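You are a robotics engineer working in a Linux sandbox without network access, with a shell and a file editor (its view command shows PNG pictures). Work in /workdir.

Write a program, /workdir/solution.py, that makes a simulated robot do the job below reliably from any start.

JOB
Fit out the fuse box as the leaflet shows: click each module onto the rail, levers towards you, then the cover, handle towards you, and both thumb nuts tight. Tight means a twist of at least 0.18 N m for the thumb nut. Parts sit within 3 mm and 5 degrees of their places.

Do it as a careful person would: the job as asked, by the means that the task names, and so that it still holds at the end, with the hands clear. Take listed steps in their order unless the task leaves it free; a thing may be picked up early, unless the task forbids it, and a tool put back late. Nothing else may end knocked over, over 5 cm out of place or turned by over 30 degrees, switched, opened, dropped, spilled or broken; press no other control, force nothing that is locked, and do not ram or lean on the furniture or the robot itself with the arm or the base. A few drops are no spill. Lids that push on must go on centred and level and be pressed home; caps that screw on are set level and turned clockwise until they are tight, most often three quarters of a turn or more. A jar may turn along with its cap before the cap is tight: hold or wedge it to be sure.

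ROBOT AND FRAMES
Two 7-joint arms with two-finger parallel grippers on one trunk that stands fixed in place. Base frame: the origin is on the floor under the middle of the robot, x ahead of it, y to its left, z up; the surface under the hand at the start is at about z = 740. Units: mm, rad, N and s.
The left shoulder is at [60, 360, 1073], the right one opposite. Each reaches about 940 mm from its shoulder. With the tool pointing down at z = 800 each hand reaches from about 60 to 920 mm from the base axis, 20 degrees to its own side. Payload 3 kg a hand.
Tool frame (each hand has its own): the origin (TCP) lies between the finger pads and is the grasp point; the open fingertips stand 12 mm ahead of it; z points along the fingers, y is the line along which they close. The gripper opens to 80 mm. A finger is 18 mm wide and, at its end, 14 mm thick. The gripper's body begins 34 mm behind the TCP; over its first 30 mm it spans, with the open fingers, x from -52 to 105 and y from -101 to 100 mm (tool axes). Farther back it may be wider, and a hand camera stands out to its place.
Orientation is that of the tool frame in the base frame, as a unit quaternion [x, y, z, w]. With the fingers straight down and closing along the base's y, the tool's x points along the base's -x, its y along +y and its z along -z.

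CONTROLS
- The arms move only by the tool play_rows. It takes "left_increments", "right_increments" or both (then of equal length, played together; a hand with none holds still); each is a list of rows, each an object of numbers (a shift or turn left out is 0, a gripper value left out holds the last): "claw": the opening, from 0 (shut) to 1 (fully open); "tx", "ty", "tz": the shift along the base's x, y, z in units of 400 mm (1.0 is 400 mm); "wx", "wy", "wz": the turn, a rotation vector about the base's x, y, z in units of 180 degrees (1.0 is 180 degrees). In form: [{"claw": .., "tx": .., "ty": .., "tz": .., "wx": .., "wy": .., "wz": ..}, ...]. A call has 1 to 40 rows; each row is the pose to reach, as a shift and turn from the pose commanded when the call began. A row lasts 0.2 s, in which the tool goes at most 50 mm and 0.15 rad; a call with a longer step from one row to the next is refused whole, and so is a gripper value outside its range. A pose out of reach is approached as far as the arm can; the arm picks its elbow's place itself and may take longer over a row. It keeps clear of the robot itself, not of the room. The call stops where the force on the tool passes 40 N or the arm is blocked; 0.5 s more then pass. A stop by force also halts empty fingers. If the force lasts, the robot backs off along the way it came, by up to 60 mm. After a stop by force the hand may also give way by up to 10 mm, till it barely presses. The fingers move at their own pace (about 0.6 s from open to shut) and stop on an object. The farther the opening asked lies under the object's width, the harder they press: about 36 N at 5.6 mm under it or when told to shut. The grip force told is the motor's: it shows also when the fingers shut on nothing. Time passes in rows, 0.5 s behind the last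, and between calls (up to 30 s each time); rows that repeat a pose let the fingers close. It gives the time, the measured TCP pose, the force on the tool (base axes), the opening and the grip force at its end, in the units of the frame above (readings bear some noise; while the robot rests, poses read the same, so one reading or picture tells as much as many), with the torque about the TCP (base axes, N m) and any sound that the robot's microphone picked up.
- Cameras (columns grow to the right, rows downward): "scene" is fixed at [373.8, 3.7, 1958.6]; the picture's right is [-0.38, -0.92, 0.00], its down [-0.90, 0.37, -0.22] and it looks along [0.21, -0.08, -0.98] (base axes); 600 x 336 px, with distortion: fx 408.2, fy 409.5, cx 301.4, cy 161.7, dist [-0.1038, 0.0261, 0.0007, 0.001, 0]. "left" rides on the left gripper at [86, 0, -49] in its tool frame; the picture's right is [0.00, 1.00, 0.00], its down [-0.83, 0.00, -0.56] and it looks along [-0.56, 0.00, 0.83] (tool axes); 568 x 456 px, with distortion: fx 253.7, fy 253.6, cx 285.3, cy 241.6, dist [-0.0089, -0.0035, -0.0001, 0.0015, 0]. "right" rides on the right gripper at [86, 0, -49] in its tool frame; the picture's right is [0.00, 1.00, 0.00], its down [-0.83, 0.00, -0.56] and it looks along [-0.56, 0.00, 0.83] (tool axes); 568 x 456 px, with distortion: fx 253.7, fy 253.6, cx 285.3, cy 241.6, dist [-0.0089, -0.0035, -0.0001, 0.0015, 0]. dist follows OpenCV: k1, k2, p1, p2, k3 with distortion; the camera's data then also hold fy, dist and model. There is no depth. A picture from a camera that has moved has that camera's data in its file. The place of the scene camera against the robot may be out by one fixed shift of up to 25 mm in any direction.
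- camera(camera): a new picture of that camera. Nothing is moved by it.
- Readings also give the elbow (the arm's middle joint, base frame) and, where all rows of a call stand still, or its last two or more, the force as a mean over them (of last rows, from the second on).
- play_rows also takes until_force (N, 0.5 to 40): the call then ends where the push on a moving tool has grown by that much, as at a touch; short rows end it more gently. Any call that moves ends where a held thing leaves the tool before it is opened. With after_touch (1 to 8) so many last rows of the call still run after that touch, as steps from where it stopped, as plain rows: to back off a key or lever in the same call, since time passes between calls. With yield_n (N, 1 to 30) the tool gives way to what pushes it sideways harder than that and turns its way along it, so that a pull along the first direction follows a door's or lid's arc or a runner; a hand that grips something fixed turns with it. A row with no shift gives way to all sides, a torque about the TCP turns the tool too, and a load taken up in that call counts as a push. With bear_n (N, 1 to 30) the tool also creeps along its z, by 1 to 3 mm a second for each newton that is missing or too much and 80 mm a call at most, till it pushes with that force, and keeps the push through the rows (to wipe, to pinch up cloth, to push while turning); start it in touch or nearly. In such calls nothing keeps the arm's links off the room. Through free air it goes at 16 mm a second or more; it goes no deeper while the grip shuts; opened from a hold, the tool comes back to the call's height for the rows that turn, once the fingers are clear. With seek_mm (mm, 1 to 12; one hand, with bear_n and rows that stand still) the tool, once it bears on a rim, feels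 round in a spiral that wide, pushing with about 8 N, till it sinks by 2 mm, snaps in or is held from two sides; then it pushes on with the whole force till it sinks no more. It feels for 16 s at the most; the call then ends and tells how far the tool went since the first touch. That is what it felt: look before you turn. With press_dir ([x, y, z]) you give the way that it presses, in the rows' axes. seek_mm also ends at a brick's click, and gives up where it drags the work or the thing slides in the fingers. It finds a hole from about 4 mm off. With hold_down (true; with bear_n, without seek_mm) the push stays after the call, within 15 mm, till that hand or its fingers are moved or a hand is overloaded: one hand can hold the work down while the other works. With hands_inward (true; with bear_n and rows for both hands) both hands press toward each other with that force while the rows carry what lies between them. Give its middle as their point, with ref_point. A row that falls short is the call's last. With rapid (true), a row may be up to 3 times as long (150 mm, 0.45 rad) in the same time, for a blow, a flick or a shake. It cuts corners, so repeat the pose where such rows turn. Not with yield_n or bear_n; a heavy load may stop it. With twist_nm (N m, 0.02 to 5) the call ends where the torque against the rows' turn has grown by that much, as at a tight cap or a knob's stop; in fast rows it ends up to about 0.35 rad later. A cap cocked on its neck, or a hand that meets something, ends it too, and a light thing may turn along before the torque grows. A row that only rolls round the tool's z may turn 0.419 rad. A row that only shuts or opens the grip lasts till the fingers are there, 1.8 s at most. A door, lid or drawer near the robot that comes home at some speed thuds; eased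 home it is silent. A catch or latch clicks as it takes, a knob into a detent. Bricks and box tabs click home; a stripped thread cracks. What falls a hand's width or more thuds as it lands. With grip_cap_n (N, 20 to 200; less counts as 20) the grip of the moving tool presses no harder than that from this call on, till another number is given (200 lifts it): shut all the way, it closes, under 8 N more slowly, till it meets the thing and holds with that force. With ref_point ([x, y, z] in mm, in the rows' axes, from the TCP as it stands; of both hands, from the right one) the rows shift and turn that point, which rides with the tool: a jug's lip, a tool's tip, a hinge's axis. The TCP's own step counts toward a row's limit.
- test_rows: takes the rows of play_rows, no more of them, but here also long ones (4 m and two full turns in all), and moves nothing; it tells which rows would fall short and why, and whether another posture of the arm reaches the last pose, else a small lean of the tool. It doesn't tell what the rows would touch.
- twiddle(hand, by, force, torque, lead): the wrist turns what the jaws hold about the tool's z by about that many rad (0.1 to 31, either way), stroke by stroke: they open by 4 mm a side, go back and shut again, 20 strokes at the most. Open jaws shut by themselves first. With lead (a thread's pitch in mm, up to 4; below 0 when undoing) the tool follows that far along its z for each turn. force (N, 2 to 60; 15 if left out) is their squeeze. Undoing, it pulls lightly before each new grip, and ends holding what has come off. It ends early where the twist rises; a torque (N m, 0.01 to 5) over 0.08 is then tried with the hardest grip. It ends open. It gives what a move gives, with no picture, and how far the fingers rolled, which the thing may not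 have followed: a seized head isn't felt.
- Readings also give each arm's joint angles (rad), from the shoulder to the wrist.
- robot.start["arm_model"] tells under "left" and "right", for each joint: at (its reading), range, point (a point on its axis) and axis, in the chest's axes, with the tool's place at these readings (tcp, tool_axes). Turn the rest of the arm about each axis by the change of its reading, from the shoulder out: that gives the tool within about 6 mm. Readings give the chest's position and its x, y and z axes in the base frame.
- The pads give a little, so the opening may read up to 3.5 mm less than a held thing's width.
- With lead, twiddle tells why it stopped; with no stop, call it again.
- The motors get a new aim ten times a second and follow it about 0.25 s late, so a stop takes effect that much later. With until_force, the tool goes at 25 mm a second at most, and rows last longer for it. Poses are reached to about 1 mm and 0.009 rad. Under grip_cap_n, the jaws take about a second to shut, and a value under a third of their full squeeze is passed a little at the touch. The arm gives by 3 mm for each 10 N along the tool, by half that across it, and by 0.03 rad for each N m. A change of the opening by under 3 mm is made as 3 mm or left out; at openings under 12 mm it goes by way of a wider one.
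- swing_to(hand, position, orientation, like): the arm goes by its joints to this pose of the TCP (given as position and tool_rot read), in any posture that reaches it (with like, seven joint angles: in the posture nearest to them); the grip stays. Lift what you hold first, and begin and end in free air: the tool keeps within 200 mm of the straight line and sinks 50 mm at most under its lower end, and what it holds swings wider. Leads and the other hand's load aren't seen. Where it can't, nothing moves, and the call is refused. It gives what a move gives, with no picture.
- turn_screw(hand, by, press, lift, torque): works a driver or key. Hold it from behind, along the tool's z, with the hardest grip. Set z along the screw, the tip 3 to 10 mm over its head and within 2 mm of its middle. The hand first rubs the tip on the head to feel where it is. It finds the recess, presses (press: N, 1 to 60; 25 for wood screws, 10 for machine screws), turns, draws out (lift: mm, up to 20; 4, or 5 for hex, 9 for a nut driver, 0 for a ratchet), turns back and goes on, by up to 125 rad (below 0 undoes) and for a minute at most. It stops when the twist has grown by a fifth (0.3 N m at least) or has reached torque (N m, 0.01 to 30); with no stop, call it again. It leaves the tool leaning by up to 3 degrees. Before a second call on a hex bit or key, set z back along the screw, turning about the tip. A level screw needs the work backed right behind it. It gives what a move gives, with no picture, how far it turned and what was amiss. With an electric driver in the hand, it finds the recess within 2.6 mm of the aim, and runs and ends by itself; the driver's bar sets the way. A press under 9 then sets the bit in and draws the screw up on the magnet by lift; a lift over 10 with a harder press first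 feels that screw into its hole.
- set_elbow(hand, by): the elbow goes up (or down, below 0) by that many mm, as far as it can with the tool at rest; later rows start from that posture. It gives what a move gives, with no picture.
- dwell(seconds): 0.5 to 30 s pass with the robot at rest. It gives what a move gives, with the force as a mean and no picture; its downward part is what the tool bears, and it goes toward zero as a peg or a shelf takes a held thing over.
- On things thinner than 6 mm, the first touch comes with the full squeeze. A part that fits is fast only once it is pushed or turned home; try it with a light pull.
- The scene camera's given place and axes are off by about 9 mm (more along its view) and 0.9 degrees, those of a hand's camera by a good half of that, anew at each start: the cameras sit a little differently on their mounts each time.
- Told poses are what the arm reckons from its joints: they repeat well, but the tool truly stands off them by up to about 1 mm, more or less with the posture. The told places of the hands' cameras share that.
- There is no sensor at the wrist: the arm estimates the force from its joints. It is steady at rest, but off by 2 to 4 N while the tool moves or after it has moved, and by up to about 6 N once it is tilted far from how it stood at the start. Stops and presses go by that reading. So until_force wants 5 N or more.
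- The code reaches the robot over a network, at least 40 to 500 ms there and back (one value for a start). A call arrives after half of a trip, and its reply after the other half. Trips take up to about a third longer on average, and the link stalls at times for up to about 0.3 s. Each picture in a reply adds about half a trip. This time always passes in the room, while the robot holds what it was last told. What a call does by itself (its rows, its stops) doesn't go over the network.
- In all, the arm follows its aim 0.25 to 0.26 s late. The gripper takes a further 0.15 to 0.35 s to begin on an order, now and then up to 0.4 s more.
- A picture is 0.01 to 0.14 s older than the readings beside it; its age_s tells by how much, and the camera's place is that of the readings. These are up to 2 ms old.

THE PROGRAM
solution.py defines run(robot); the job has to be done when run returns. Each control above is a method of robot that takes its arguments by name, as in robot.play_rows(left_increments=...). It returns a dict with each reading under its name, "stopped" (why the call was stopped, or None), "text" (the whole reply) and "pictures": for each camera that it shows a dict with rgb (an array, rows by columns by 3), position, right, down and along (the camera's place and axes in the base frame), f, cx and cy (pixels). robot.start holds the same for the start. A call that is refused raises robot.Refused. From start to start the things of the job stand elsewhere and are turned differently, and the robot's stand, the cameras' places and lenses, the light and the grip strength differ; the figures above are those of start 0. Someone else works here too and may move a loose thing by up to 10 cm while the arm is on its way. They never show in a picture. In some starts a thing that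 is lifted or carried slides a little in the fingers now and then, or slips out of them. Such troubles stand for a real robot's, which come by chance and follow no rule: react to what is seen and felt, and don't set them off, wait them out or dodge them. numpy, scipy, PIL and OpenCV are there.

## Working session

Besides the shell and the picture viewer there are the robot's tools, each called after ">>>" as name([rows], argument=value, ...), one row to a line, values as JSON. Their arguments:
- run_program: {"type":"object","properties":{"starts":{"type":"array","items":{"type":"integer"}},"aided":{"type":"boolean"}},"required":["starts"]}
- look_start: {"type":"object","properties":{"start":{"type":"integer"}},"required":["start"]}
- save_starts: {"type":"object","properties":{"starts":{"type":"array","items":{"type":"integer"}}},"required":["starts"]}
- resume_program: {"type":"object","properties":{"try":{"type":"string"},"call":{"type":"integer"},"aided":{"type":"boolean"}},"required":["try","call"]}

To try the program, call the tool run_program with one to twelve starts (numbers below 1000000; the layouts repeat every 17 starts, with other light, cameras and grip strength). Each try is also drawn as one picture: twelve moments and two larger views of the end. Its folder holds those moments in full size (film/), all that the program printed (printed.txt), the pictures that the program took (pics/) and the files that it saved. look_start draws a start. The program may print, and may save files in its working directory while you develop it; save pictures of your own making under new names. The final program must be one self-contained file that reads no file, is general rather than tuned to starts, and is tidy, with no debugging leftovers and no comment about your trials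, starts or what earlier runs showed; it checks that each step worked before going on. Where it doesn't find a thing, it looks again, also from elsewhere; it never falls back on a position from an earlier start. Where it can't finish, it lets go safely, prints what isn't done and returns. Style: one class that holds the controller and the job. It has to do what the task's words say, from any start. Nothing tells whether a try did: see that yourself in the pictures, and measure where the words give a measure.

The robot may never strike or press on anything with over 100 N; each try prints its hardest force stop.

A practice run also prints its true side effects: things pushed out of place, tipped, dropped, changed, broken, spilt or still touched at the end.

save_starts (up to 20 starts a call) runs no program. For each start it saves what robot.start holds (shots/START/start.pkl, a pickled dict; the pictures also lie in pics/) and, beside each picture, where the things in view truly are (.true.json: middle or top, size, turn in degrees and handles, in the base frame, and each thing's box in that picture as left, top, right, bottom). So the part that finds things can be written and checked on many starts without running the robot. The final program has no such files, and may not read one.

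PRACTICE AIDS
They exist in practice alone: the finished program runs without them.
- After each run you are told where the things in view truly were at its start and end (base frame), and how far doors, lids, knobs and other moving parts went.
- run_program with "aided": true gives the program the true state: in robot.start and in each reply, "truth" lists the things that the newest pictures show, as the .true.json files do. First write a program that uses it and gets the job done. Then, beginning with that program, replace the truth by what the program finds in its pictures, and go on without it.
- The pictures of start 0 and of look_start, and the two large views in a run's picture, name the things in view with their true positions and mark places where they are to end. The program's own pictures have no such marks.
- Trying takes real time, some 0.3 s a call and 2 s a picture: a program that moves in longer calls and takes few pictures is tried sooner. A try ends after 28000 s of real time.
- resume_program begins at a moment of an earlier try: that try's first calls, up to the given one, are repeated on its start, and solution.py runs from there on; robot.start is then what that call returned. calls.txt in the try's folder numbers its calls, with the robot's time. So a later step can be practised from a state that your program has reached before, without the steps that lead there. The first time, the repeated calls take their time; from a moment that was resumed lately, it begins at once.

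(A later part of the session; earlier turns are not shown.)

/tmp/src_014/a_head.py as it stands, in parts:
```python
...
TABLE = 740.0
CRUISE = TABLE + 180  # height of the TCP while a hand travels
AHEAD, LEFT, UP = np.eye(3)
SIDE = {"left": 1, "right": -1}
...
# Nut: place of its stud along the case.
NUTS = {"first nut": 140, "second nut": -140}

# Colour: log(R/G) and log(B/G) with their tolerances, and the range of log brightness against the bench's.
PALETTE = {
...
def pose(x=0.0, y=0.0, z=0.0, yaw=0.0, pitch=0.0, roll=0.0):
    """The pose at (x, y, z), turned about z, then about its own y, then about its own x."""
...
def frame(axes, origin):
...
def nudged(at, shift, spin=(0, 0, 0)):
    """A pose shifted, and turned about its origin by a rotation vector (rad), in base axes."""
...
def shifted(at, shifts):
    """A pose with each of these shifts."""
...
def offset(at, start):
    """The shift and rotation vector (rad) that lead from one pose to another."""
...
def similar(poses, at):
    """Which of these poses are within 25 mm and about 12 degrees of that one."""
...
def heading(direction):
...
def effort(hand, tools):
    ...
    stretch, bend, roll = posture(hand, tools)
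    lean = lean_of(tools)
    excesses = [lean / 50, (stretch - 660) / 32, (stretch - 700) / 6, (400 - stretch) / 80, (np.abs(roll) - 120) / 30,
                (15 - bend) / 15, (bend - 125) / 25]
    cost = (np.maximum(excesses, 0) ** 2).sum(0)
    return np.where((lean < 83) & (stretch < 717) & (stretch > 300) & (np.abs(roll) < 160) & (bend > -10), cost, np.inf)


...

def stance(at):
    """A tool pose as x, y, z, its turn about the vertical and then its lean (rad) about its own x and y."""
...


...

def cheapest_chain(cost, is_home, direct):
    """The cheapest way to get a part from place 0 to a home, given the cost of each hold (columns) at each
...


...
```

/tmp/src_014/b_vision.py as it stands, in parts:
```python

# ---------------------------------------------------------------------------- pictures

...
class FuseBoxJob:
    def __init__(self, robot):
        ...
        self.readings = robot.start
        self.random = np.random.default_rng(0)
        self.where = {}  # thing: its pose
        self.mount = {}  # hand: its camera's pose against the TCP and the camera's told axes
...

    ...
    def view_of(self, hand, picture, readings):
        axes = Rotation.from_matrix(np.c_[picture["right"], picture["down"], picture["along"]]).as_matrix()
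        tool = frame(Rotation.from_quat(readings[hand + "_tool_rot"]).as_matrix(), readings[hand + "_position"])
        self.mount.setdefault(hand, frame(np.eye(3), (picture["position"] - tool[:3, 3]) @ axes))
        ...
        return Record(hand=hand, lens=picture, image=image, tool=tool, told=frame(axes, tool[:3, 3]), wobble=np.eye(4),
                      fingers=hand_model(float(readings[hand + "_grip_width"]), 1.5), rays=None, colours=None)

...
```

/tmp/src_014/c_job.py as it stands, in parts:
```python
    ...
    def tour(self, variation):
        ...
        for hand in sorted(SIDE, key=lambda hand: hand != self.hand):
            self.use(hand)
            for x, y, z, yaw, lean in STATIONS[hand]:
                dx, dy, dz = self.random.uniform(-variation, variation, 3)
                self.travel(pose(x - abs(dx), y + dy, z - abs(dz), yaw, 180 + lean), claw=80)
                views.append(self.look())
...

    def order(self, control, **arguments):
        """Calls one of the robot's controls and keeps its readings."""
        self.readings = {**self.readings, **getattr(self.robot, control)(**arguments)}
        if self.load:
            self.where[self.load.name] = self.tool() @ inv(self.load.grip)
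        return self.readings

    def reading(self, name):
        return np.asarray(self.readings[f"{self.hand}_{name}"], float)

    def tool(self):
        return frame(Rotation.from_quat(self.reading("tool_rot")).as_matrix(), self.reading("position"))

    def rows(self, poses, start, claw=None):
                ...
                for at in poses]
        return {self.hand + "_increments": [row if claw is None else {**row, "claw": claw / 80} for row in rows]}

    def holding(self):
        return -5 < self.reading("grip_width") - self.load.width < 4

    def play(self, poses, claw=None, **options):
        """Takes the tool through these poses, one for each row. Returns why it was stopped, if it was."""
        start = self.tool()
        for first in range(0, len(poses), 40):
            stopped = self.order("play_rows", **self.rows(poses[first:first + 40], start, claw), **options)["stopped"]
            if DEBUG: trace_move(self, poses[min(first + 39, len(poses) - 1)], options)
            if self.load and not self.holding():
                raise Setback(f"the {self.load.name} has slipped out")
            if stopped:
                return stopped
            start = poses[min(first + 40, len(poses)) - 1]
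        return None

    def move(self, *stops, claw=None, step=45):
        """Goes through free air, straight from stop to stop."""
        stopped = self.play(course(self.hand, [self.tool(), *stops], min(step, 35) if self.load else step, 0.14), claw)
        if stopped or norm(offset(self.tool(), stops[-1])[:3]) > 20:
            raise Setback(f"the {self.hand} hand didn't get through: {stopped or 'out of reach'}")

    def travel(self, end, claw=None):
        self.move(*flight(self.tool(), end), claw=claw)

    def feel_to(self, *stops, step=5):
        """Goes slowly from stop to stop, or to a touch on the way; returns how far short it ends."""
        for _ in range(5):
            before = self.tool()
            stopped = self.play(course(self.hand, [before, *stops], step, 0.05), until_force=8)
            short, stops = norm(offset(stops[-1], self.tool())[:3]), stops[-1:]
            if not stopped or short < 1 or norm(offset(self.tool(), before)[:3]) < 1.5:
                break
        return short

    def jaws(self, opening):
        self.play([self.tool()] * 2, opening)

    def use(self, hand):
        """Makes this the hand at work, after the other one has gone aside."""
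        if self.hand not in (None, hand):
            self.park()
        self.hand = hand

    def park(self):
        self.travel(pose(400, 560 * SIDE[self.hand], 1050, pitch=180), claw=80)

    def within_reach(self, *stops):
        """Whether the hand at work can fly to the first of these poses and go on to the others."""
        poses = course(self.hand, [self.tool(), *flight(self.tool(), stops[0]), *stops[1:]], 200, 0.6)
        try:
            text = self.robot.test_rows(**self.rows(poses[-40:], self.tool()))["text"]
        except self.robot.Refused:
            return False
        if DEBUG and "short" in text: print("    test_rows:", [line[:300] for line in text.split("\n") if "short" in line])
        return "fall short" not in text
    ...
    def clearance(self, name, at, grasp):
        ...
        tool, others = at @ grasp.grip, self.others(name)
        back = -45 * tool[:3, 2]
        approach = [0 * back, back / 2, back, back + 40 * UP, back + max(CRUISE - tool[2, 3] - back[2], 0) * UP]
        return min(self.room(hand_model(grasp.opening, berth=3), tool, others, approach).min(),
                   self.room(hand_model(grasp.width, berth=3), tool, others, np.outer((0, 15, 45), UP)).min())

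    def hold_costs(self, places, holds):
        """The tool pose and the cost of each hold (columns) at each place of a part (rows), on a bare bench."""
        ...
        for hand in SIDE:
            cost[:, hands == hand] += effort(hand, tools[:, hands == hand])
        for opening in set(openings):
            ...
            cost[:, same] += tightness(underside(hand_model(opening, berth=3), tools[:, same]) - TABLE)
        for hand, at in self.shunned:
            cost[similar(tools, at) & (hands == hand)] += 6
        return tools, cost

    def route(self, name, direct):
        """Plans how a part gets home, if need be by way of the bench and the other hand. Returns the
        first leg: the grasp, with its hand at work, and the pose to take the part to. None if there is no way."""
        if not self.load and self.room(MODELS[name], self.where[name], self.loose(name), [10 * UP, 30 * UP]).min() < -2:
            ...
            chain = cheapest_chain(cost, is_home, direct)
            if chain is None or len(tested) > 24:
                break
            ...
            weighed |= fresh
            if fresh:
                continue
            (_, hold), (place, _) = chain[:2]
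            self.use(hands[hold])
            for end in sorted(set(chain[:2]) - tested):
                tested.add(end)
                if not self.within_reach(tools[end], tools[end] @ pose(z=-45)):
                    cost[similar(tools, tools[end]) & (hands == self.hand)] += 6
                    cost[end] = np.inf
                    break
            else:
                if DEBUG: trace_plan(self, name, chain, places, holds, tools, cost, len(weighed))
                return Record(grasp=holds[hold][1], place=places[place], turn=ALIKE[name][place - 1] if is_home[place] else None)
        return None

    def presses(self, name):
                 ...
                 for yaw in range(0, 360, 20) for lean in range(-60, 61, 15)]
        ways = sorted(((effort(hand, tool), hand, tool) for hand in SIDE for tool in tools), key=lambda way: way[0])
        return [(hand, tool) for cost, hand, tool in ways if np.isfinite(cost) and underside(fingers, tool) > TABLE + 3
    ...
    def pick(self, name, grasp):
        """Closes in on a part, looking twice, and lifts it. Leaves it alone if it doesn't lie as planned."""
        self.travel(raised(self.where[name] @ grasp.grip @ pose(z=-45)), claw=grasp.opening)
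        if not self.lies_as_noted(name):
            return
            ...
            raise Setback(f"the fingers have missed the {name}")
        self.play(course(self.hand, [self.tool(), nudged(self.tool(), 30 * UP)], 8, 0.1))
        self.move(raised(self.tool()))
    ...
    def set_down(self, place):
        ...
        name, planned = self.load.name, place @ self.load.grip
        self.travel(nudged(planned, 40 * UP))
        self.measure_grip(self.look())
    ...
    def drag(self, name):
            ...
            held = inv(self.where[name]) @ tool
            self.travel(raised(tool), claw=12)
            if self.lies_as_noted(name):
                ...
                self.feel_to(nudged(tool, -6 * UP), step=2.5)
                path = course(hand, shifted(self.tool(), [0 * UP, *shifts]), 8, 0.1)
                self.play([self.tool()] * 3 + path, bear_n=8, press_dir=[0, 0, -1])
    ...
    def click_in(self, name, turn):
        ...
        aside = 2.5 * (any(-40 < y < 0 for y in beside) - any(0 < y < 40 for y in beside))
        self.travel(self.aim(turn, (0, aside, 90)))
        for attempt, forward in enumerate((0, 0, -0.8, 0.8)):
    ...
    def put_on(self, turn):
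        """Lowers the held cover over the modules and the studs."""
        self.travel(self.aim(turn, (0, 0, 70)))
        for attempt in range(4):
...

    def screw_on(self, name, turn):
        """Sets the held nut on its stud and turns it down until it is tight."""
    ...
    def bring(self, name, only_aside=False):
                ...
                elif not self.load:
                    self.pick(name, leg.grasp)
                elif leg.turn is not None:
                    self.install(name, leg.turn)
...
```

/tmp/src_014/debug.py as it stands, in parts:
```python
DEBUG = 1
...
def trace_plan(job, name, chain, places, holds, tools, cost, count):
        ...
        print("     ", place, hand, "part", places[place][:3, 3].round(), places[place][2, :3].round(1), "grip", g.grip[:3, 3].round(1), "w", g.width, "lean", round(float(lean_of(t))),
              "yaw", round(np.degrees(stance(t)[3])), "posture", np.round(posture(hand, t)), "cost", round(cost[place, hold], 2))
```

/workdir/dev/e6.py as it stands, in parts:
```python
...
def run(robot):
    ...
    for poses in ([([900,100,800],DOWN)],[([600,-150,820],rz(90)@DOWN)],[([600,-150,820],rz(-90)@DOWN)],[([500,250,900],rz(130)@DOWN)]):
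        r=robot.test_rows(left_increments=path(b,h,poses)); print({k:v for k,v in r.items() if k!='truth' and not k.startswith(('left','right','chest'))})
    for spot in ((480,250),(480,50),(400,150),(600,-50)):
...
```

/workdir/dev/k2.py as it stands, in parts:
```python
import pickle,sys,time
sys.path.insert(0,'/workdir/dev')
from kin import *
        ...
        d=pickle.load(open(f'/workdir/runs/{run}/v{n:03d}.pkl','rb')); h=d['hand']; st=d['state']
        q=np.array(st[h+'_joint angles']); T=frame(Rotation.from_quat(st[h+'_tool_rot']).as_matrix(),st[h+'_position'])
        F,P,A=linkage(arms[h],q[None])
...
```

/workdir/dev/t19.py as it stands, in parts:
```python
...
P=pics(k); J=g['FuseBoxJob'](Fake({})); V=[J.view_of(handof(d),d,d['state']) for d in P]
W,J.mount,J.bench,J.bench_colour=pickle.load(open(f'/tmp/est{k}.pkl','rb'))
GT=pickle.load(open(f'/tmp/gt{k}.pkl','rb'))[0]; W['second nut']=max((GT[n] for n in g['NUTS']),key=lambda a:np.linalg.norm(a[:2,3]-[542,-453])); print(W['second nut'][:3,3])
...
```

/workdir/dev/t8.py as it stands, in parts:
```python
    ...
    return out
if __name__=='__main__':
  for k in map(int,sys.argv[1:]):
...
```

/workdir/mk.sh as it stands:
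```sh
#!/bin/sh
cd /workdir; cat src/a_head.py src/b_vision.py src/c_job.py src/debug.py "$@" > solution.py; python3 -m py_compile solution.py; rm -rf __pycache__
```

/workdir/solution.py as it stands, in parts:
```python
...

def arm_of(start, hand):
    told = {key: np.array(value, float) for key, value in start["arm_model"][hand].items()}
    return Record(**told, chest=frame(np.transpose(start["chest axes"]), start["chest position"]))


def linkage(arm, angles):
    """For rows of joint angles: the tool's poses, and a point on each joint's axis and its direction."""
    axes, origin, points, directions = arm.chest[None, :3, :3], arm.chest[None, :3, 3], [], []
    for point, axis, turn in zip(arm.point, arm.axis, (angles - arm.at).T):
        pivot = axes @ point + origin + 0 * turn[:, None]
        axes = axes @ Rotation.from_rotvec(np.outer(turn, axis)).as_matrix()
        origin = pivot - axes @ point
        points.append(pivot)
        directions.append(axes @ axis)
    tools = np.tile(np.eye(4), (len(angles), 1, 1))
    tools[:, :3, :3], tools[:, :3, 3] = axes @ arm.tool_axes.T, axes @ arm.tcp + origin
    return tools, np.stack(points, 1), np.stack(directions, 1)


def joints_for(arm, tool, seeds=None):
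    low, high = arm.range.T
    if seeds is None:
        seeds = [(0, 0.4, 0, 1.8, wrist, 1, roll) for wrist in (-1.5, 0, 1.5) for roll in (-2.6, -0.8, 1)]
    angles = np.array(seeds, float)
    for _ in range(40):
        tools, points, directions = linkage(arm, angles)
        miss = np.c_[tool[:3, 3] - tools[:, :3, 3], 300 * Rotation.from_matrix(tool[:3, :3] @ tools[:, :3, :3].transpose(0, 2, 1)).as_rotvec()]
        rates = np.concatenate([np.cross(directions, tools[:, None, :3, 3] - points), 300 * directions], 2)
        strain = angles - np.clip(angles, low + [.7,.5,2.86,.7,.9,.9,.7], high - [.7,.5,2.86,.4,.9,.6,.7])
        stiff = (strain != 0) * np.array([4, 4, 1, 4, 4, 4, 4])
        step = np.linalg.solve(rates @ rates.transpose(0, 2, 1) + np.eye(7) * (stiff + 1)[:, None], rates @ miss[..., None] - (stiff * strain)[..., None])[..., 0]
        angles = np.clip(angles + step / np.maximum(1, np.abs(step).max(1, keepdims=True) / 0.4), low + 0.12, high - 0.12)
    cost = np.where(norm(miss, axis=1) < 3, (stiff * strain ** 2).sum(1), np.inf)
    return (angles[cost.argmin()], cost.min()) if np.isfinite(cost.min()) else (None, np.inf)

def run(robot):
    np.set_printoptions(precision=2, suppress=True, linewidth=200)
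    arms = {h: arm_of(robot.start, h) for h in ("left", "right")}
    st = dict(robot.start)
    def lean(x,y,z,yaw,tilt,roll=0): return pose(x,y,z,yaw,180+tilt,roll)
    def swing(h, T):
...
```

```bash
cd /workdir/dev; cat > /tmp/e.py <<'EOF'
import sys; sys.path.insert(0,'/workdir/dev')
from ed import *
s=open('/workdir/src/a_head.py').read()
i=s.index('def stance(at):'); j=s.index('def cheapest_chain(')
s=s[:i]+'''def arm_of(start, hand):
    """The model of an arm that the robot tells at the start, and the pose of the chest that bears it."""
    told = {key: np.array(value, float) for key, value in start["arm_model"][hand].items()}
    return Record(**told, chest=frame(np.transpose(start["chest axes"]), start["chest position"]))


def linkage(arm, angles):
    """For rows of joint angles (rad): the tool's poses, and for each joint a point on its axis and its direction."""
    at, points, axes = np.tile(arm.chest, (len(angles), 1, 1)), [], []
    for point, axis, turns in zip(arm.point, arm.axis, (angles - arm.at).T):
        points.append(at[:, :3] @ np.r_[point, 1])
        axes.append(at[:, :3, :3] @ axis)
        at[:, :3, :3] = at[:, :3, :3] @ Rotation.from_rotvec(np.outer(turns, axis)).as_matrix()
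        at[:, :3, 3] = points[-1] - at[:, :3, :3] @ point
    return at @ frame(arm.tool_axes.T, arm.tcp), np.stack(points, 1), np.stack(axes, 1)


def solve_arm(arm, tool, angles):
    """Leads rows of joint angles to a tool pose, with the elbow up and the joints off their ends as far as
    that goes. Returns the angles and the strain that is left in them, endless where the pose isn't reached."""
    low, high = arm.range.T
    easy = low + [0.7, 0.5, -low[2], 0.7, 0.9, 0.9, 0.7], high - [0.7, 0.5, high[2], 0.4, 0.9, 0.6, 0.7]
    for _ in range(40):
        tools, points, axes = linkage(arm, angles)
        turns = Rotation.from_matrix(tool[:3, :3] @ tools[:, :3, :3].transpose(0, 2, 1)).as_rotvec()
        miss = np.c_[tool[:3, 3] - tools[:, :3, 3], 300 * turns]
        rates = np.dstack([np.cross(axes, tools[:, None, :3, 3] - points), 300 * axes])
        excess = angles - np.clip(angles, *easy)
        stiffness = (excess != 0) * np.array([4, 4, 1, 4, 4, 4, 4])
        step = np.linalg.solve(rates @ rates.transpose(0, 2, 1) + np.eye(7) * (stiffness + 1)[:, None],
                               rates @ miss[..., None] - (stiffness * excess)[..., None])[..., 0]
        angles = angles + step / np.maximum(1, np.abs(step).max(1, keepdims=True) / 0.4)
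        angles = np.clip(angles, low + [0.2, 0.15, 0.2, 0.45, 0.2, 0.2, 0.15], high - 0.15)
        if np.abs(step).max() < 0.005:
            break
    return angles, np.where(norm(miss, axis=1) < 3, (stiffness * excess ** 2).sum(1), np.inf)


def joints_along(arm, stops):
    """The easiest posture that gets along these tool poses: its joint angles at the first one, and its strain."""
    seeds = np.array([(0, 0.4, 0, 1.8, wrist, 1, roll) for wrist in (-1.5, 0, 1.5) for roll in (-2.6, -0.8, 1)])
    angles, worst = solve_arm(arm, stops[-1], seeds)
    for tool in stops[-2::-1]:
        before, (angles, strain) = angles, solve_arm(arm, tool, angles)
        worst = np.where(np.abs(angles - before).max(1) < 1.5, np.maximum(worst, strain), np.inf)
    return angles[worst.argmin()], worst.min()


def course(stops, step, turn_step):
    """Tool poses that lead straight from stop to stop."""
    poses = []
    for start, end in itertools.pairwise(stops):
        change = offset(end, start).reshape(2, 3)
        count = int(np.ceil(max(*norm(change, axis=1) / [step, turn_step], 0.01)))
        poses += [nudged(start, *change * share / count) for share in range(1, count + 1)]
    return poses


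def raised(at):
    return nudged(at, max(CRUISE - at[2, 3], 0) * UP)


def approach(tool):
    """The stops on the way down to a grasp."""
    return [raised(tool @ pose(z=-45)), tool @ pose(z=-45), tool]


'''+s[j:]
open('/workdir/src/a_head.py','w').write(s)
sub('a_head.py',
('''    lean = lean_of(tools)
    excesses = [lean / 50, (stretch - 660) / 32, (stretch - 700) / 6, (400 - stretch) / 80, (np.abs(roll) - 120) / 30,
                (15 - bend) / 15, (bend - 125) / 25]
''','''    lean = lean_of(tools)
    from_other_arm = norm((tools[..., :2, 3] - 207 * tools[..., :2, 2]) - [60, -360 * SIDE[hand]], axis=-1)
    excesses = [lean / 50, (stretch - 660) / 32, (stretch - 700) / 6, (400 - stretch) / 80, (np.abs(roll) - 120) / 30,
                (15 - bend) / 15, (bend - 125) / 25, (300 - from_other_arm) / 35]
'''),
('''    return np.where((lean < 83) & (stretch < 717) & (stretch > 300) & (np.abs(roll) < 160) & (bend > -10), cost, np.inf)
''','''    possible = (lean < 83) & (stretch < 717) & (stretch > 300) & (np.abs(roll) < 160) & (bend > -10) & (from_other_arm > 220)
    return np.where(possible, cost, np.inf)
'''))
sub('b_vision.py',('''        self.random = np.random.default_rng(0)
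''','''        self.arms = {hand: arm_of(robot.start, hand) for hand in SIDE}
        self.random = np.random.default_rng(0)
'''))
method('c_job.py','order','''
    def order(self, control, **arguments):
        """Calls one of the robot's controls and keeps its readings. A refusal counts as a stop."""
        try:
            reply = getattr(self.robot, control)(**arguments)
        except self.robot.Refused as refusal:
            reply = {**self.robot.dwell(seconds=0.5), "stopped": str(refusal)}
        self.readings = {**self.readings, **reply}
        if self.load:
            self.where[self.load.name] = self.tool() @ inv(self.load.grip)
        return self.readings
''')
method('c_job.py','holding','''
    def holding(self):
        return -5 < self.reading("grip_width") - self.load.width < 4

    def check_load(self):
        if self.load and not self.holding():
            raise Setback(f"the {self.load.name} has slipped out")

    def check_arrival(self, end, stopped):
        if stopped or norm(offset(self.tool(), end)[:3]) > 20:
            raise Setback(f"the {self.hand} hand didn't get through: {stopped or 'out of reach'}")
''')
sub('c_job.py',('''            if self.load and not self.holding():
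                raise Setback(f"the {self.load.name} has slipped out")
            if stopped:
                return stopped
''','''            self.check_load()
            if stopped:
                return stopped
'''))
method('c_job.py','move','''
    def move(self, *stops, claw=None, step=45):
        """Goes through free air, straight from stop to stop."""
        stopped = self.play(course([self.tool(), *stops], min(step, 35) if self.load else step, 0.14), claw)
        self.check_arrival(stops[-1], stopped)

    def headroom(self, tool):
        """How far the hand at this pose, and its load, stay from the things known and from the bench's clutter."""
        bodies = [(hand_model(80), tool)] + ([(MODELS[self.load.name], tool @ inv(self.load.grip))] if self.load else [])
        others = self.others(self.load and self.load.name)
        return min(min(self.room(model, at, others)[0], underside(model, at) - TABLE - 85) for model, at in bodies)

    def swing(self, end, angles, splits=2):
        """Goes by the joints to a pose with these joint angles; by a higher way where the direct one is close."""
        arm, line = self.arms[self.hand], np.linspace(self.reading("joint angles"), angles, 13)
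        tools = linkage(arm, line)[0]
        room = np.array([self.headroom(tool) for tool in tools])
        if room.min() < min(room[0], room[-1], 20) - 5:
            by_way_of = nudged(tools[room.argmin()], 70 * UP - 40 * AHEAD)
            (there,), (strain,) = solve_arm(arm, by_way_of, line[[room.argmin()]])
            if DEBUG: print("    via", room.round(), by_way_of[:3, 3], strain)
            if splits and np.isfinite(strain):
                self.swing(by_way_of, there, splits - 1)
                return self.swing(end, angles, splits - 1)
            if room.min() < min(room[0], room[-1], 0):
                raise Setback(f"there is no free way for the {self.hand} hand")
        stopped = self.order("swing_to", hand=self.hand, position=end[:3, 3].tolist(), like=angles.tolist(),
                             orientation=Rotation.from_matrix(end[:3, :3]).as_quat().tolist())["stopped"]
        if DEBUG: trace_move(self, end, f"swing {angles} got {self.reading('joint angles')}")
        self.check_load()
        self.check_arrival(end, stopped)
''')
method('c_job.py','travel','''
    def travel(self, *stops, claw=None):
        """Goes up, across and down to the first of these poses, in a posture that leads on to the others."""
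        if self.tool()[2, 3] < CRUISE - 10 or claw and abs(claw - self.reading("grip_width")) > 2:
            self.play(course([self.tool(), raised(self.tool())], 35, 0.14), claw)
        angles, strain = joints_along(self.arms[self.hand], [raised(stops[0]), *stops])
        if np.isfinite(strain):
            self.swing(raised(stops[0]), angles)
        if np.isinf(strain) or len(stops) > 1 and not self.within_reach(*stops):
            self.shunned += [(self.hand, at) for at in stops]
            raise Setback(f"the {self.hand} hand can't reach there")
        if stops[0][2, 3] < CRUISE - 1:
            self.move(stops[0])
''')
method('c_job.py','within_reach','''
    def within_reach(self, *stops):
        """Whether the arm, as it stands, can go straight along these poses."""
        text = self.robot.test_rows(**self.rows(course([self.tool(), *stops], 45, 0.14)[-40:], self.tool()))["text"]
        if DEBUG and "short" in text: print("    test_rows:", [line[:300] for line in text.split("\\n") if "short" in line])
        return "fall short" not in text
''')
sub('c_job.py',
('course(self.hand, [before, *stops], step, 0.05)','course([before, *stops], step, 0.05)'),
('''    def hold_costs(self, places, holds):''','''    def awkwardness(self, hand, tools):
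        """The effort of these tool poses, and more for those that are like one that didn't work out."""
        return effort(hand, tools) + sum(6 * similar(tools, at) for which, at in self.shunned if which == hand)

    def hold_costs(self, places, holds):'''),
('cost[:, hands == hand] += effort(hand, tools[:, hands == hand])','cost[:, hands == hand] += self.awkwardness(hand, tools[:, hands == hand])'),
('''        for hand, at in self.shunned:
            cost[similar(tools, at) & (hands == hand)] += 6
''',''),
('''        back = -45 * tool[:3, 2]
        approach = [0 * back, back / 2, back, back + 40 * UP, back + max(CRUISE - tool[2, 3] - back[2], 0) * UP]
        return min(self.room(hand_model(grasp.opening, berth=3), tool, others, approach).min(),
''','''        top, back, _ = (at[:3, 3] - tool[:3, 3] for at in approach(tool))
        way_in = [top, back + 40 * UP, back, back / 2, 0 * back]
        return min(self.room(hand_model(grasp.opening, berth=3), tool, others, way_in).min(),
'''),
('''first leg: the grasp, with its hand at work, and the pose to take the part to. None if there is no way."""''',
 '''first leg: the hand, its grasp and the pose to take the part to. None if there is no way."""'''),
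('len(tested) > 24','len(tested) > 100'),
('''            if fresh:
                continue
            (_, hold), (place, _) = chain[:2]
            self.use(hands[hold])
            for end in sorted(set(chain[:2]) - tested):
                tested.add(end)
                if not self.within_reach(tools[end], tools[end] @ pose(z=-45)):
                    cost[similar(tools, tools[end]) & (hands == self.hand)] += 6
                    cost[end] = np.inf
                    break
            else:
                if DEBUG: trace_plan(self, name, chain, places, holds, tools, cost, len(weighed))
                return Record(grasp=holds[hold][1], place=places[place], turn=ALIKE[name][place - 1] if is_home[place] else None)
''','''            if fresh:
                continue
            untested = set(chain) - tested
            for place, hold in untested:
                strain = joints_along(self.arms[hands[hold]], approach(tools[place, hold]))[1]
                cost[similar(tools, tools[place, hold]) & (hands == hands[hold])] += min(max(strain - 0.5, 0), 3)
                cost[place, hold] += 0 if np.isfinite(strain) else np.inf
            tested |= untested
            if not untested:
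                if DEBUG: trace_plan(self, name, chain, places, holds, tools, cost, (len(weighed), len(tested)))
                place, hold = chain[1]
                return Record(hand=holds[hold][0], grasp=holds[hold][1], place=places[place],
                              turn=ALIKE[name][place - 1] if is_home[place] else None)
'''),
('ways = sorted(((effort(hand, tool), hand, tool)','ways = sorted(((self.awkwardness(hand, tool), hand, tool)'),
('''        self.travel(raised(self.where[name] @ grasp.grip @ pose(z=-45)), claw=grasp.opening)
''','''        self.travel(*approach(self.where[name] @ grasp.grip), claw=grasp.opening)
'''),
('self.play(course(self.hand, [self.tool(), nudged(self.tool(), 30 * UP)], 8, 0.1))','self.play(course([self.tool(), nudged(self.tool(), 30 * UP)], 8, 0.1))'),
('self.travel(nudged(planned, 40 * UP))','self.travel(nudged(planned, 40 * UP), planned)'),
('''            self.use(hand)
            if not self.within_reach(tool, *shifted(tool, shifts)):
                continue
''','''            stops = [raised(tool), tool, *shifted(tool, shifts)]
            if np.isinf(joints_along(self.arms[hand], stops)[1]):
                continue
            self.use(hand)
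'''),
('self.travel(raised(tool), claw=12)','self.travel(*stops, claw=12)'),
('path = course(hand, shifted(','path = course(shifted('),
('self.travel(self.aim(turn, (0, aside, 90)))','self.travel(self.aim(turn, (0, aside, 90)), self.aim(turn, (0, 0, 0)))'),
('self.travel(self.aim(turn, (0, 0, 70)))','self.travel(self.aim(turn, (0, 0, 70)), self.aim(turn, (0, 0, 0)))'),
('''                    self.pick(name, leg.grasp)
''','''                    self.use(leg.hand)
                    self.pick(name, leg.grasp)
'''))
method('c_job.py','screw_on','''
    def twiddle(self, turn):
        """Turns the nut between the fingers by that many rad; returns why that ended early, if it did."""
        stopped = self.order("twiddle", hand=self.hand, by=turn, force=15, torque=NUT_TORQUE, lead=turn / abs(turn))["stopped"]
        if DEBUG: trace_move(self, self.tool(), "twiddle")
        return stopped or ""

    def run_down(self, seat):
        """Turns the nut down until it is tight; returns whether it is so on the cover. If not, undoes it."""
        for count in range(1, 13):
            tight = "torque asked for" in self.twiddle(8)
            depth = self.tool()[2, 3] - seat[2, 3]
            if tight and depth < 2.5:
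                return True
            if tight or depth < -5:
                break
        for _ in range(count + 1):
            if self.twiddle(-8) and self.holding():
                break
        return False

    def screw_on(self, name, turn):
        """Sets the held nut on its stud and screws it tight."""
        self.travel(self.aim(turn, (0, 0, 45)), self.aim(turn, (0, 0, 0)))
        for attempt in range(4):
            self.line_up(turn, (0, 0, 22))
            seat = self.aim(turn, (0, 0, 0))
            self.feel_to(nudged(seat, 16 * UP), nudged(seat, 3 * UP), step=2)
            self.play([self.tool()] * 6, **({"bear_n": 10, "seek_mm": 3} if attempt > 1 else {"bear_n": 6}))
            if DEBUG: print("    nut depth", round(self.tool()[2, 3] - seat[2, 3], 2))
            if self.tool()[2, 3] - seat[2, 3] < 9 and self.run_down(seat):
                return
            self.move(nudged(self.tool(), 12 * UP), step=4)
        raise Setback(f"the {name} doesn't screw on")
''')
sub('a_head.py',('''NUTS = {"first nut": 140, "second nut": -140}
''','''NUTS = {"first nut": 140, "second nut": -140}
NUT_TORQUE = 0.28  # N m, a safe margin over what counts as tight
'''))
method('c_job.py','run','''
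    def persist(self, step):
        """Takes a step again after a setback, three times at the most."""
        for _ in range(3):
            try:
                return step()
            except Setback as trouble:
                print(f"Setback: {trouble}.")
                self.back_off()

    def begin(self):
        for hand in SIDE:
            self.use(hand)
        self.survey(["case", *HOMES])

    def finish(self):
        if self.load:
            self.lay_down()
        self.park()

    def run(self):
        self.persist(self.begin)
        for name in HOMES:
            if DEBUG: print("==", name, self.readings["time_s"])
            if not (self.fit_part(name) or self.fit_part(name)):
                break
        self.persist(self.finish)
        missing = [name for name in HOMES if name not in self.fitted]
        print(f"Not fitted: {', '.join(missing)}." if missing else "The fuse box is fitted out.")
''')
sub('debug.py',('''"yaw", round(np.degrees(stance(t)[3])), ''','''"yaw", round(heading(t[:3, 1]) - 90), '''))
EOF
python3 /tmp/e.py; cd /workdir; ./mk.sh; grep -n "flight\|stance(\|tool_poses\|course(self.hand" solution.py; grep -n "nut depth" runs/01[0-4]*/printed.txt; grep -n "twiddle" runs/01[34]*/printed.txt | cut -c1-250
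```

```text
runs/013_start51/printed.txt:983:    nut depth 6.15
runs/013_start61/printed.txt:626:    nut depth 6.16
runs/013_start61/printed.txt:711:    nut depth 6.38
runs/014_start69/printed.txt:850:    nut depth 6.52
runs/014_start69/printed.txt:886:    nut depth 5.92
runs/014_start80/printed.txt:1054:    nut depth 5.39
runs/014_start80/printed.txt:1088:    nut depth 8.39
runs/013_start51/printed.txt:984:      > l [674.8 -30.1 823.6] miss [ -0.2   0.2   3.3   1.2   0.7 -81.8] F [-0.3 -0.3  1.1] w 38.9 twiddle fingers rolled: 13.998 strokes: 6
runs/013_start51/printed.txt:985:      > l [674.8 -30.1 823.6] miss [  -0.4    0.4    0.4    2.2    1.1 -164.3] F [ 0.3 -0.3  0.4] w 38.7 twiddle fingers rolled: 13.998 strokes: 6
runs/013_start51/printed.txt:986:      > l [674.8 -30.1 823.6] miss [   0.6    1.    -1.6    2.1    1.1 -157.6] F [ 0.5 -0.1  1.9] w 37.8 twiddle fingers rolled: 9.896 strokes: 5 stopped: the twist at the wrist rose to the torque asked for
runs/013_start61/printed.txt:627:      > l [639.4  75.  824.1] miss [ -0.5   0.9   4.2  -0.    0.7 -82.3] F [-1.4  0.7 -1. ] w 37.8 twiddle fingers rolled: 13.998 strokes: 6
runs/013_start61/printed.txt:628:      > l [639.4  75.  824.1] miss [-0.4  0.5  2.   0.5  0.8 14.8] F [-2.1  0.  -0.2] w 37.8 twiddle fingers rolled: 13.998 strokes: 6
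runs/013_start61/printed.txt:629:      > l [639.4  75.  824.1] miss [ -0.8   0.4  -0.4   0.4   0.4 -11.1] F [-1.1 -0.1 -1.3] w 36.9 twiddle fingers rolled: 10.577 strokes: 6 stopped: the twist at the wrist rose to the torque asked for
runs/013_start61/printed.txt:712:      > r [ 639.8 -203.9  823.5] miss [ -0.5  -0.1   3.9   0.2  -0.1 -82.6] F [ 2.7  0.4 -1.3] w 39.7 twiddle fingers rolled: 13.998 strokes: 6
runs/013_start61/printed.txt:713:      > r [ 639.8 -203.9  823.5] miss [-0.7 -0.4  2.9 -1.   0.7 14.9] F [ 2.7  0.6 -0.3] w 38.8 twiddle fingers rolled: 13.998 strokes: 6
runs/013_start61/printed.txt:714:      > r [ 639.8 -203.9  823.5] miss [-0.8 -0.6  1.1 -0.5  0.6  7.8] F [ 1.2  2.6 -0.6] w 37.8 twiddle fingers rolled: 10.193 strokes: 7 stopped: the twist at the wrist rose to the torque asked for
runs/014_start69/printed.txt:851:      > l [710.2 147.5 823.8] miss [ -0.2   0.2   4.1  -1.4  -0.8 -82.4] F [-0.5 -2.1  0.9] w 39.9 twiddle fingers rolled: 13.998 strokes: 6
runs/014_start69/printed.txt:852:      > l [710.2 147.5 823.8] miss [  -0.3   -0.6    2.2   -3.    -1.3 -164.3] F [ 0.  -1.7  1.2] w 38.8 twiddle fingers rolled: 13.998 strokes: 6
runs/014_start69/printed.txt:853:      > l [710.2 147.5 823.8] miss [ -0.4  -0.3   0.    2.5   1.3 162.5] F [-1.1 -0.9  2.2] w 37.7 twiddle fingers rolled: 10.594 strokes: 7 stopped: the twist at the wrist rose to the torque asked for
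runs/014_start69/printed.txt:887:      > r [ 709.8 -132.3  824.1] miss [  0.4  -0.2   3.   -1.1   0.3 -82.6] F [0.4 1.2 0.6] w 37.8 twiddle fingers rolled: 13.998 strokes: 6
runs/014_start69/printed.txt:888:      > r [ 709.8 -132.3  824.1] miss [-0.3 -0.4  0.4  0.6  0.8 14.5] F [0.6 2.1 0.7] w 37.8 twiddle fingers rolled: 13.998 strokes: 6
runs/014_start69/printed.txt:889:      > r [ 709.8 -132.3  824.1] miss [-0.2 -0.2 -1.3  0.4  1.5 -3.1] F [-0.4  1.7  1.4] w 37.8 twiddle fingers rolled: 10.472 strokes: 6 stopped: the twist at the wrist rose to the torque asked for
runs/014_start80/printed.txt:1055:      > r [711.  -65.6 824.9] miss [ -0.7   0.4   2.6  -0.1  -1.2 -82.9] F [-0.3 -0.9  0.5] w 39.4 twiddle fingers rolled: 13.998 strokes: 6
runs/014_start80/printed.txt:1056:      > r [711.  -65.6 824.9] miss [  -0.4    0.1    0.4    0.2   -2.7 -165.6] F [ 0.2 -0.8  0.6] w 40.0 twiddle fingers rolled: 13.998 strokes: 6
runs/014_start80/printed.txt:1057:      > r [711.  -65.6 824.9] miss [ -0.7  -0.2  -1.2  -0.9  -0.3 -30.5] F [ 0.7 -1.2  1. ] w 39.8 twiddle fingers rolled: 11.048 strokes: 6 stopped: the twist at the wrist rose to the torque asked for
runs/014_start80/printed.txt:1089:      > r [ 711.5 -346.   824.4] miss [-1.3  0.7  3.4  0.2  0.4 97.5] F [ 0.5 -1.   0.3] w 37.8 twiddle fingers rolled: 13.998 strokes: 5
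```

```bash
cd /workdir/dev; python3 - <<'EOF'
from ed import *
sub('c_job.py',('self.twiddle(8)','self.twiddle(7)'),('self.twiddle(-8)','self.twiddle(-7)'))
EOF
cat > dry.py <<'EOF'
# kinematic dry run of the whole job with a fake robot and no vision
from off import *
g=build(['a_head.py','b_vision.py','c_job.py','debug.py']); globals().update({k:v for k,v in g.items() if not k.startswith('__')})
import os; g['DEBUG']=int(os.environ.get('D',0))
class Dry:
    class Refused(Exception): pass
    def __init__(s,k):
        s.start=pickle.load(open(f'/workdir/shots/{k%17}/start.pkl','rb')); s.st={a:b for a,b in s.start.items() if a!='pictures'}
        s.arms={h:arm_of(s.start,h) for h in SIDE}; s.log=[]; s.width=None; s.tw=0
    def tool(s,h): return frame(Rotation.from_quat(s.st[h+'_tool_rot']).as_matrix(),s.st[h+'_position'])
    def put(s,h,T,q):
        s.st[h+'_position']=T[:3,3].copy(); s.st[h+'_tool_rot']=Rotation.from_matrix(T[:3,:3]).as_quat(); s.st[h+'_joint angles']=q
    def play_rows(s,**kw):
        h='left' if 'left_increments' in kw else 'right'; T0=s.tool(h); s.st['text']='snap'; s.st['stopped']=None
        rows=kw[h+'_increments']; r=rows[-1]
        T=nudged(T0,np.array([r[k] for k in('tx','ty','tz')])*400,np.array([r[k] for k in('wx','wy','wz')])*np.pi)
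        if 'until_force' in kw and s.J.load and s.J.load.name not in NUTS: T=nudged(T,UP*max(0,TABLE-lowest(s.J.load.name,T@inv(s.J.load.grip))))
        q,c=solve_arm(s.arms[h],T,np.array([s.st[h+'_joint angles']]))
        if np.isinf(c[0]): s.log.append(f'SHORT{T[:3,3].round()}')
        s.put(h,T,q[0]); s.st['time_s']+=0.2*len(rows)+0.8
        if 'claw' in r: s.st[h+'_grip_width']=r['claw']*80 or s.width
        return dict(s.st)
    def swing_to(s,hand,position,orientation,like):
        s.st['time_s']+=3.5; s.put(hand,frame(Rotation.from_quat(orientation).as_matrix(),position),np.array(like)); return dict(s.st)
    def test_rows(s,**kw): return {'text':''}
    def twiddle(s,**kw): return {**s.st,'stopped':'torque asked for'}
class J_(FuseBoxJob):
    def look(s): return None
    def survey(s,n): s.unsure=False; return True
    def lies_as_noted(s,n): return True
    def measure_grip(s,v): pass
    def measure_case(s,v): pass
    def has_slid(s): return False
    def fit(s,*a): return [Record(bold=np.ones(100),miss=np.zeros(100),allowed=1)]
    def run_down(s,seat): return True
    def pick(s,name,grasp):
        s.robot.width=grasp.width; a=s.where[name]@grasp.grip; s.robot.log.append(f"{name[:3]}:{s.hand[0]}{grasp.width}/{lean_of(a):.0f}"); super().pick(name,grasp)
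    def drag(s,name): s.robot.log.append('DRAG'); return super().drag(name)
    def swing(s,end,angles,splits=2):
        if splits<2: s.robot.log.append('via')
        super().swing(end,angles,splits)
if __name__=='__main__':
  for k in map(int,sys.argv[1:]):
    R=Dry(k); J=R.J=J_(R); J.where,J.mount,J.bench,J.bench_colour=pickle.load(open(f'/tmp/est{k}.pkl','rb')); t0=time.time()
    J.run()
    print(k%17,'cpu',round(time.time()-t0),'sim',round(R.st['time_s']),' '.join(R.log),flush=True)
EOF
export OMP_NUM_THREADS=1 OPENBLAS_NUM_THREADS=1; (python3 dry.py 17 18 19 20 21 22 23 24 > /tmp/d1.txt 2>&1 &  python3 dry.py 25 26 27 28 29 30 31 32 33 > /tmp/d2.txt 2>&1; wait); cat /tmp/d1.txt /tmp/d2.txt
```

```text
The fuse box is fitted out.
0 cpu 26 sim 535 bla:r45/0 pur:l45/0 pur:r45/0 blu:r45/0 ora:r45/12 yel:l45/0 yel:r45/0 gre:r45/0 bla:l45/0 bla:l45/13 via via bla:r45/0 gre:l45/13 gre:r45/0 red:l45/1 cov:r14/0 fir:r25/0 sec:r25/0
The fuse box is fitted out.
1 cpu 22 sim 506 bla:l45/1 pur:l45/1 blu:l45/2 ora:l45/0 yel:l45/2 gre:l45/1 bla:r45/13 via via bla:r45/0 DRAG gre:l46/13 gre:l45/52 gre:l45/0 red:l45/1 cov:r14/0 fir:r25/0 fir:l25/0 sec:r25/0
The fuse box is fitted out.
2 cpu 27 sim 566 bla:l45/1 pur:l45/1 blu:l45/0 ora:l45/0 yel:l45/1 yel:r45/0 gre:l45/0 gre:r45/0 bla:l45/1 bla:r45/0 DRAG gre:l46/13 gre:l45/52 gre:l45/0 red:l45/13 via via red:l45/0 cov:r14/0 fir:r25/0 sec:r25/0
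The fuse box is fitted out.
3 cpu 26 sim 640 bla:l45/2 bla:r45/0 pur:l45/1 pur:r45/0 blu:r45/12 ora:l45/1 ora:r45/0 yel:l45/1 yel:r45/0 gre:l45/0 gre:r45/0 bla:r45/13 via via bla:r45/0 gre:l45/52 via via gre:r45/0 red:l45/1 cov:r14/0 fir:r25/0 fir:l25/0 sec:r25/0
The fuse box is fitted out.
4 cpu 27 sim 657 bla:l45/0 pur:l17/25 pur:l45/12 blu:l45/12 ora:l45/12 ora:r45/12 yel:l17/52 yel:r45/0 gre:l45/13 gre:r45/0 bla:l45/13 via via bla:r45/0 gre:l45/52 gre:l45/0 red:l35/26 red:l45/0 cov:r14/38 via via via via via via cov:r14/0 fir:r25/0 fir:l25/0 sec:r25/0
The fuse box is fitted out.
5 cpu 23 sim 558 bla:r45/2 pur:l45/0 pur:r45/0 blu:r45/1 ora:r45/1 yel:l45/2 yel:r45/0 gre:r45/0 DRAG bla:l45/14 via via bla:r45/0 gre:l45/29 via via gre:r45/0 red:l45/10 via via red:l45/0 cov:r14/0 via via fir:r25/0 sec:r25/0
The fuse box is fitted out.
6 cpu 26 sim 671 bla:l45/1 bla:r45/0 pur:l45/0 pur:r45/0 blu:r45/1 ora:l45/1 ora:r45/0 yel:l45/0 yel:r45/0 gre:l45/0 gre:r45/0 bla:r45/12 gre:l46/26 gre:l45/52 via via gre:r45/12 red:l45/12 cov:r14/38 via via via via cov:r14/0 fir:r25/0 fir:l25/0 sec:r25/0
The fuse box is fitted out.
7 cpu 22 sim 515 bla:l45/2 pur:l45/1 blu:l45/3 ora:l45/3 yel:l45/2 gre:l45/1 bla:l45/0 bla:l45/13 via via bla:r45/0 gre:l45/13 via via gre:l45/0 red:l46/13 red:l45/52 via via red:l45/0 cov:r14/0 fir:r25/0 sec:r25/0
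The fuse box is fitted out.
8 cpu 32 sim 627 bla:r45/0 pur:l45/1 pur:r45/0 blu:r45/0 ora:r45/12 yel:l45/0 yel:r45/0 gre:r45/0 bla:l46/0 bla:l45/13 via via bla:r45/0 gre:l46/13 gre:l45/52 gre:r45/0 red:l45/46 via via red:r45/0 cov:r14/0 fir:r25/0 sec:l25/12 sec:r25/0
The fuse box is fitted out.
9 cpu 35 sim 657 bla:l45/1 bla:r45/0 pur:l45/25 pur:r45/0 blu:r45/1 ora:l45/2 ora:r45/0 yel:l45/12 yel:r45/0 gre:l45/0 gre:r45/0 bla:r45/13 via via bla:r45/0 gre:l46/13 gre:l45/52 gre:r45/0 red:l35/26 via via red:r45/0 cov:r14/12 fir:r25/0 sec:r25/0
The fuse box is fitted out.
10 cpu 19 sim 467 bla:l45/1 pur:l45/1 blu:l45/1 ora:l45/2 yel:l45/2 gre:l45/1 bla:l45/13 via via bla:r45/0 gre:l45/13 gre:l45/52 via via gre:l45/0 red:l45/0 cov:r14/0 fir:l25/0 sec:r25/0
The fuse box is fitted out.
11 cpu 24 sim 570 bla:l45/0 pur:l45/1 blu:l45/1 blu:r45/0 ora:l45/1 ora:r45/0 yel:l45/1 yel:r45/0 gre:l45/0 gre:r45/0 bla:r45/13 via via bla:r45/0 via via gre:l45/52 gre:l45/0 red:l45/1 cov:r14/0 fir:l25/0 sec:r25/0
The fuse box is fitted out.
12 cpu 31 sim 696 bla:r45/0 pur:l45/0 pur:r45/0 blu:r45/0 ora:l45/0 ora:r45/0 yel:l45/0 yel:r45/0 gre:l45/0 gre:r45/0 bla:l45/13 via via bla:r45/0 DRAG gre:l46/13 gre:l45/52 gre:r45/0 DRAG red:l46/34 red:l45/52 via via red:r45/0 cov:r14/0 fir:r25/0 sec:r25/0
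The fuse box is fitted out.
13 cpu 18 sim 472 bla:l45/0 pur:l45/0 blu:l45/1 ora:l45/0 yel:l45/1 gre:l45/0 bla:r45/0 bla:r45/13 via via bla:r45/0 via via gre:l45/52 via via gre:l45/0 red:l45/0 cov:r14/0 fir:l25/0 sec:r25/0
The fuse box is fitted out.
14 cpu 32 sim 733 bla:l45/0 bla:r45/0 pur:l45/12 pur:r45/0 blu:l45/0 blu:r45/0 ora:l45/1 ora:r45/0 yel:l45/12 yel:r45/0 gre:l45/0 gre:r45/0 bla:l45/13 bla:l45/13 via via bla:r45/0 gre:l45/12 red:l45/13 red:l45/52 via via red:l45/12 cov:r14/12 via via fir:r25/0 fir:l25/0 sec:r25/0
The fuse box is fitted out.
15 cpu 26 sim 619 bla:r45/1 pur:l45/0 pur:r45/0 blu:r45/1 ora:l45/1 ora:r45/0 yel:l45/0 yel:r45/0 gre:r45/1 bla:r45/13 via via bla:r45/0 gre:l45/13 via via gre:r45/0 DRAG red:l46/13 red:l45/52 via via red:r45/0 cov:r14/0 via via fir:r25/0 sec:r25/0
The fuse box is fitted out.
16 cpu 14 sim 393 bla:r45/1 pur:r45/1 blu:r45/0 ora:r45/1 yel:r45/0 gre:r45/0 bla:r45/0 gre:l45/26 via via gre:r45/0 red:r45/0 cov:r14/0 fir:r25/0 sec:r25/0
```

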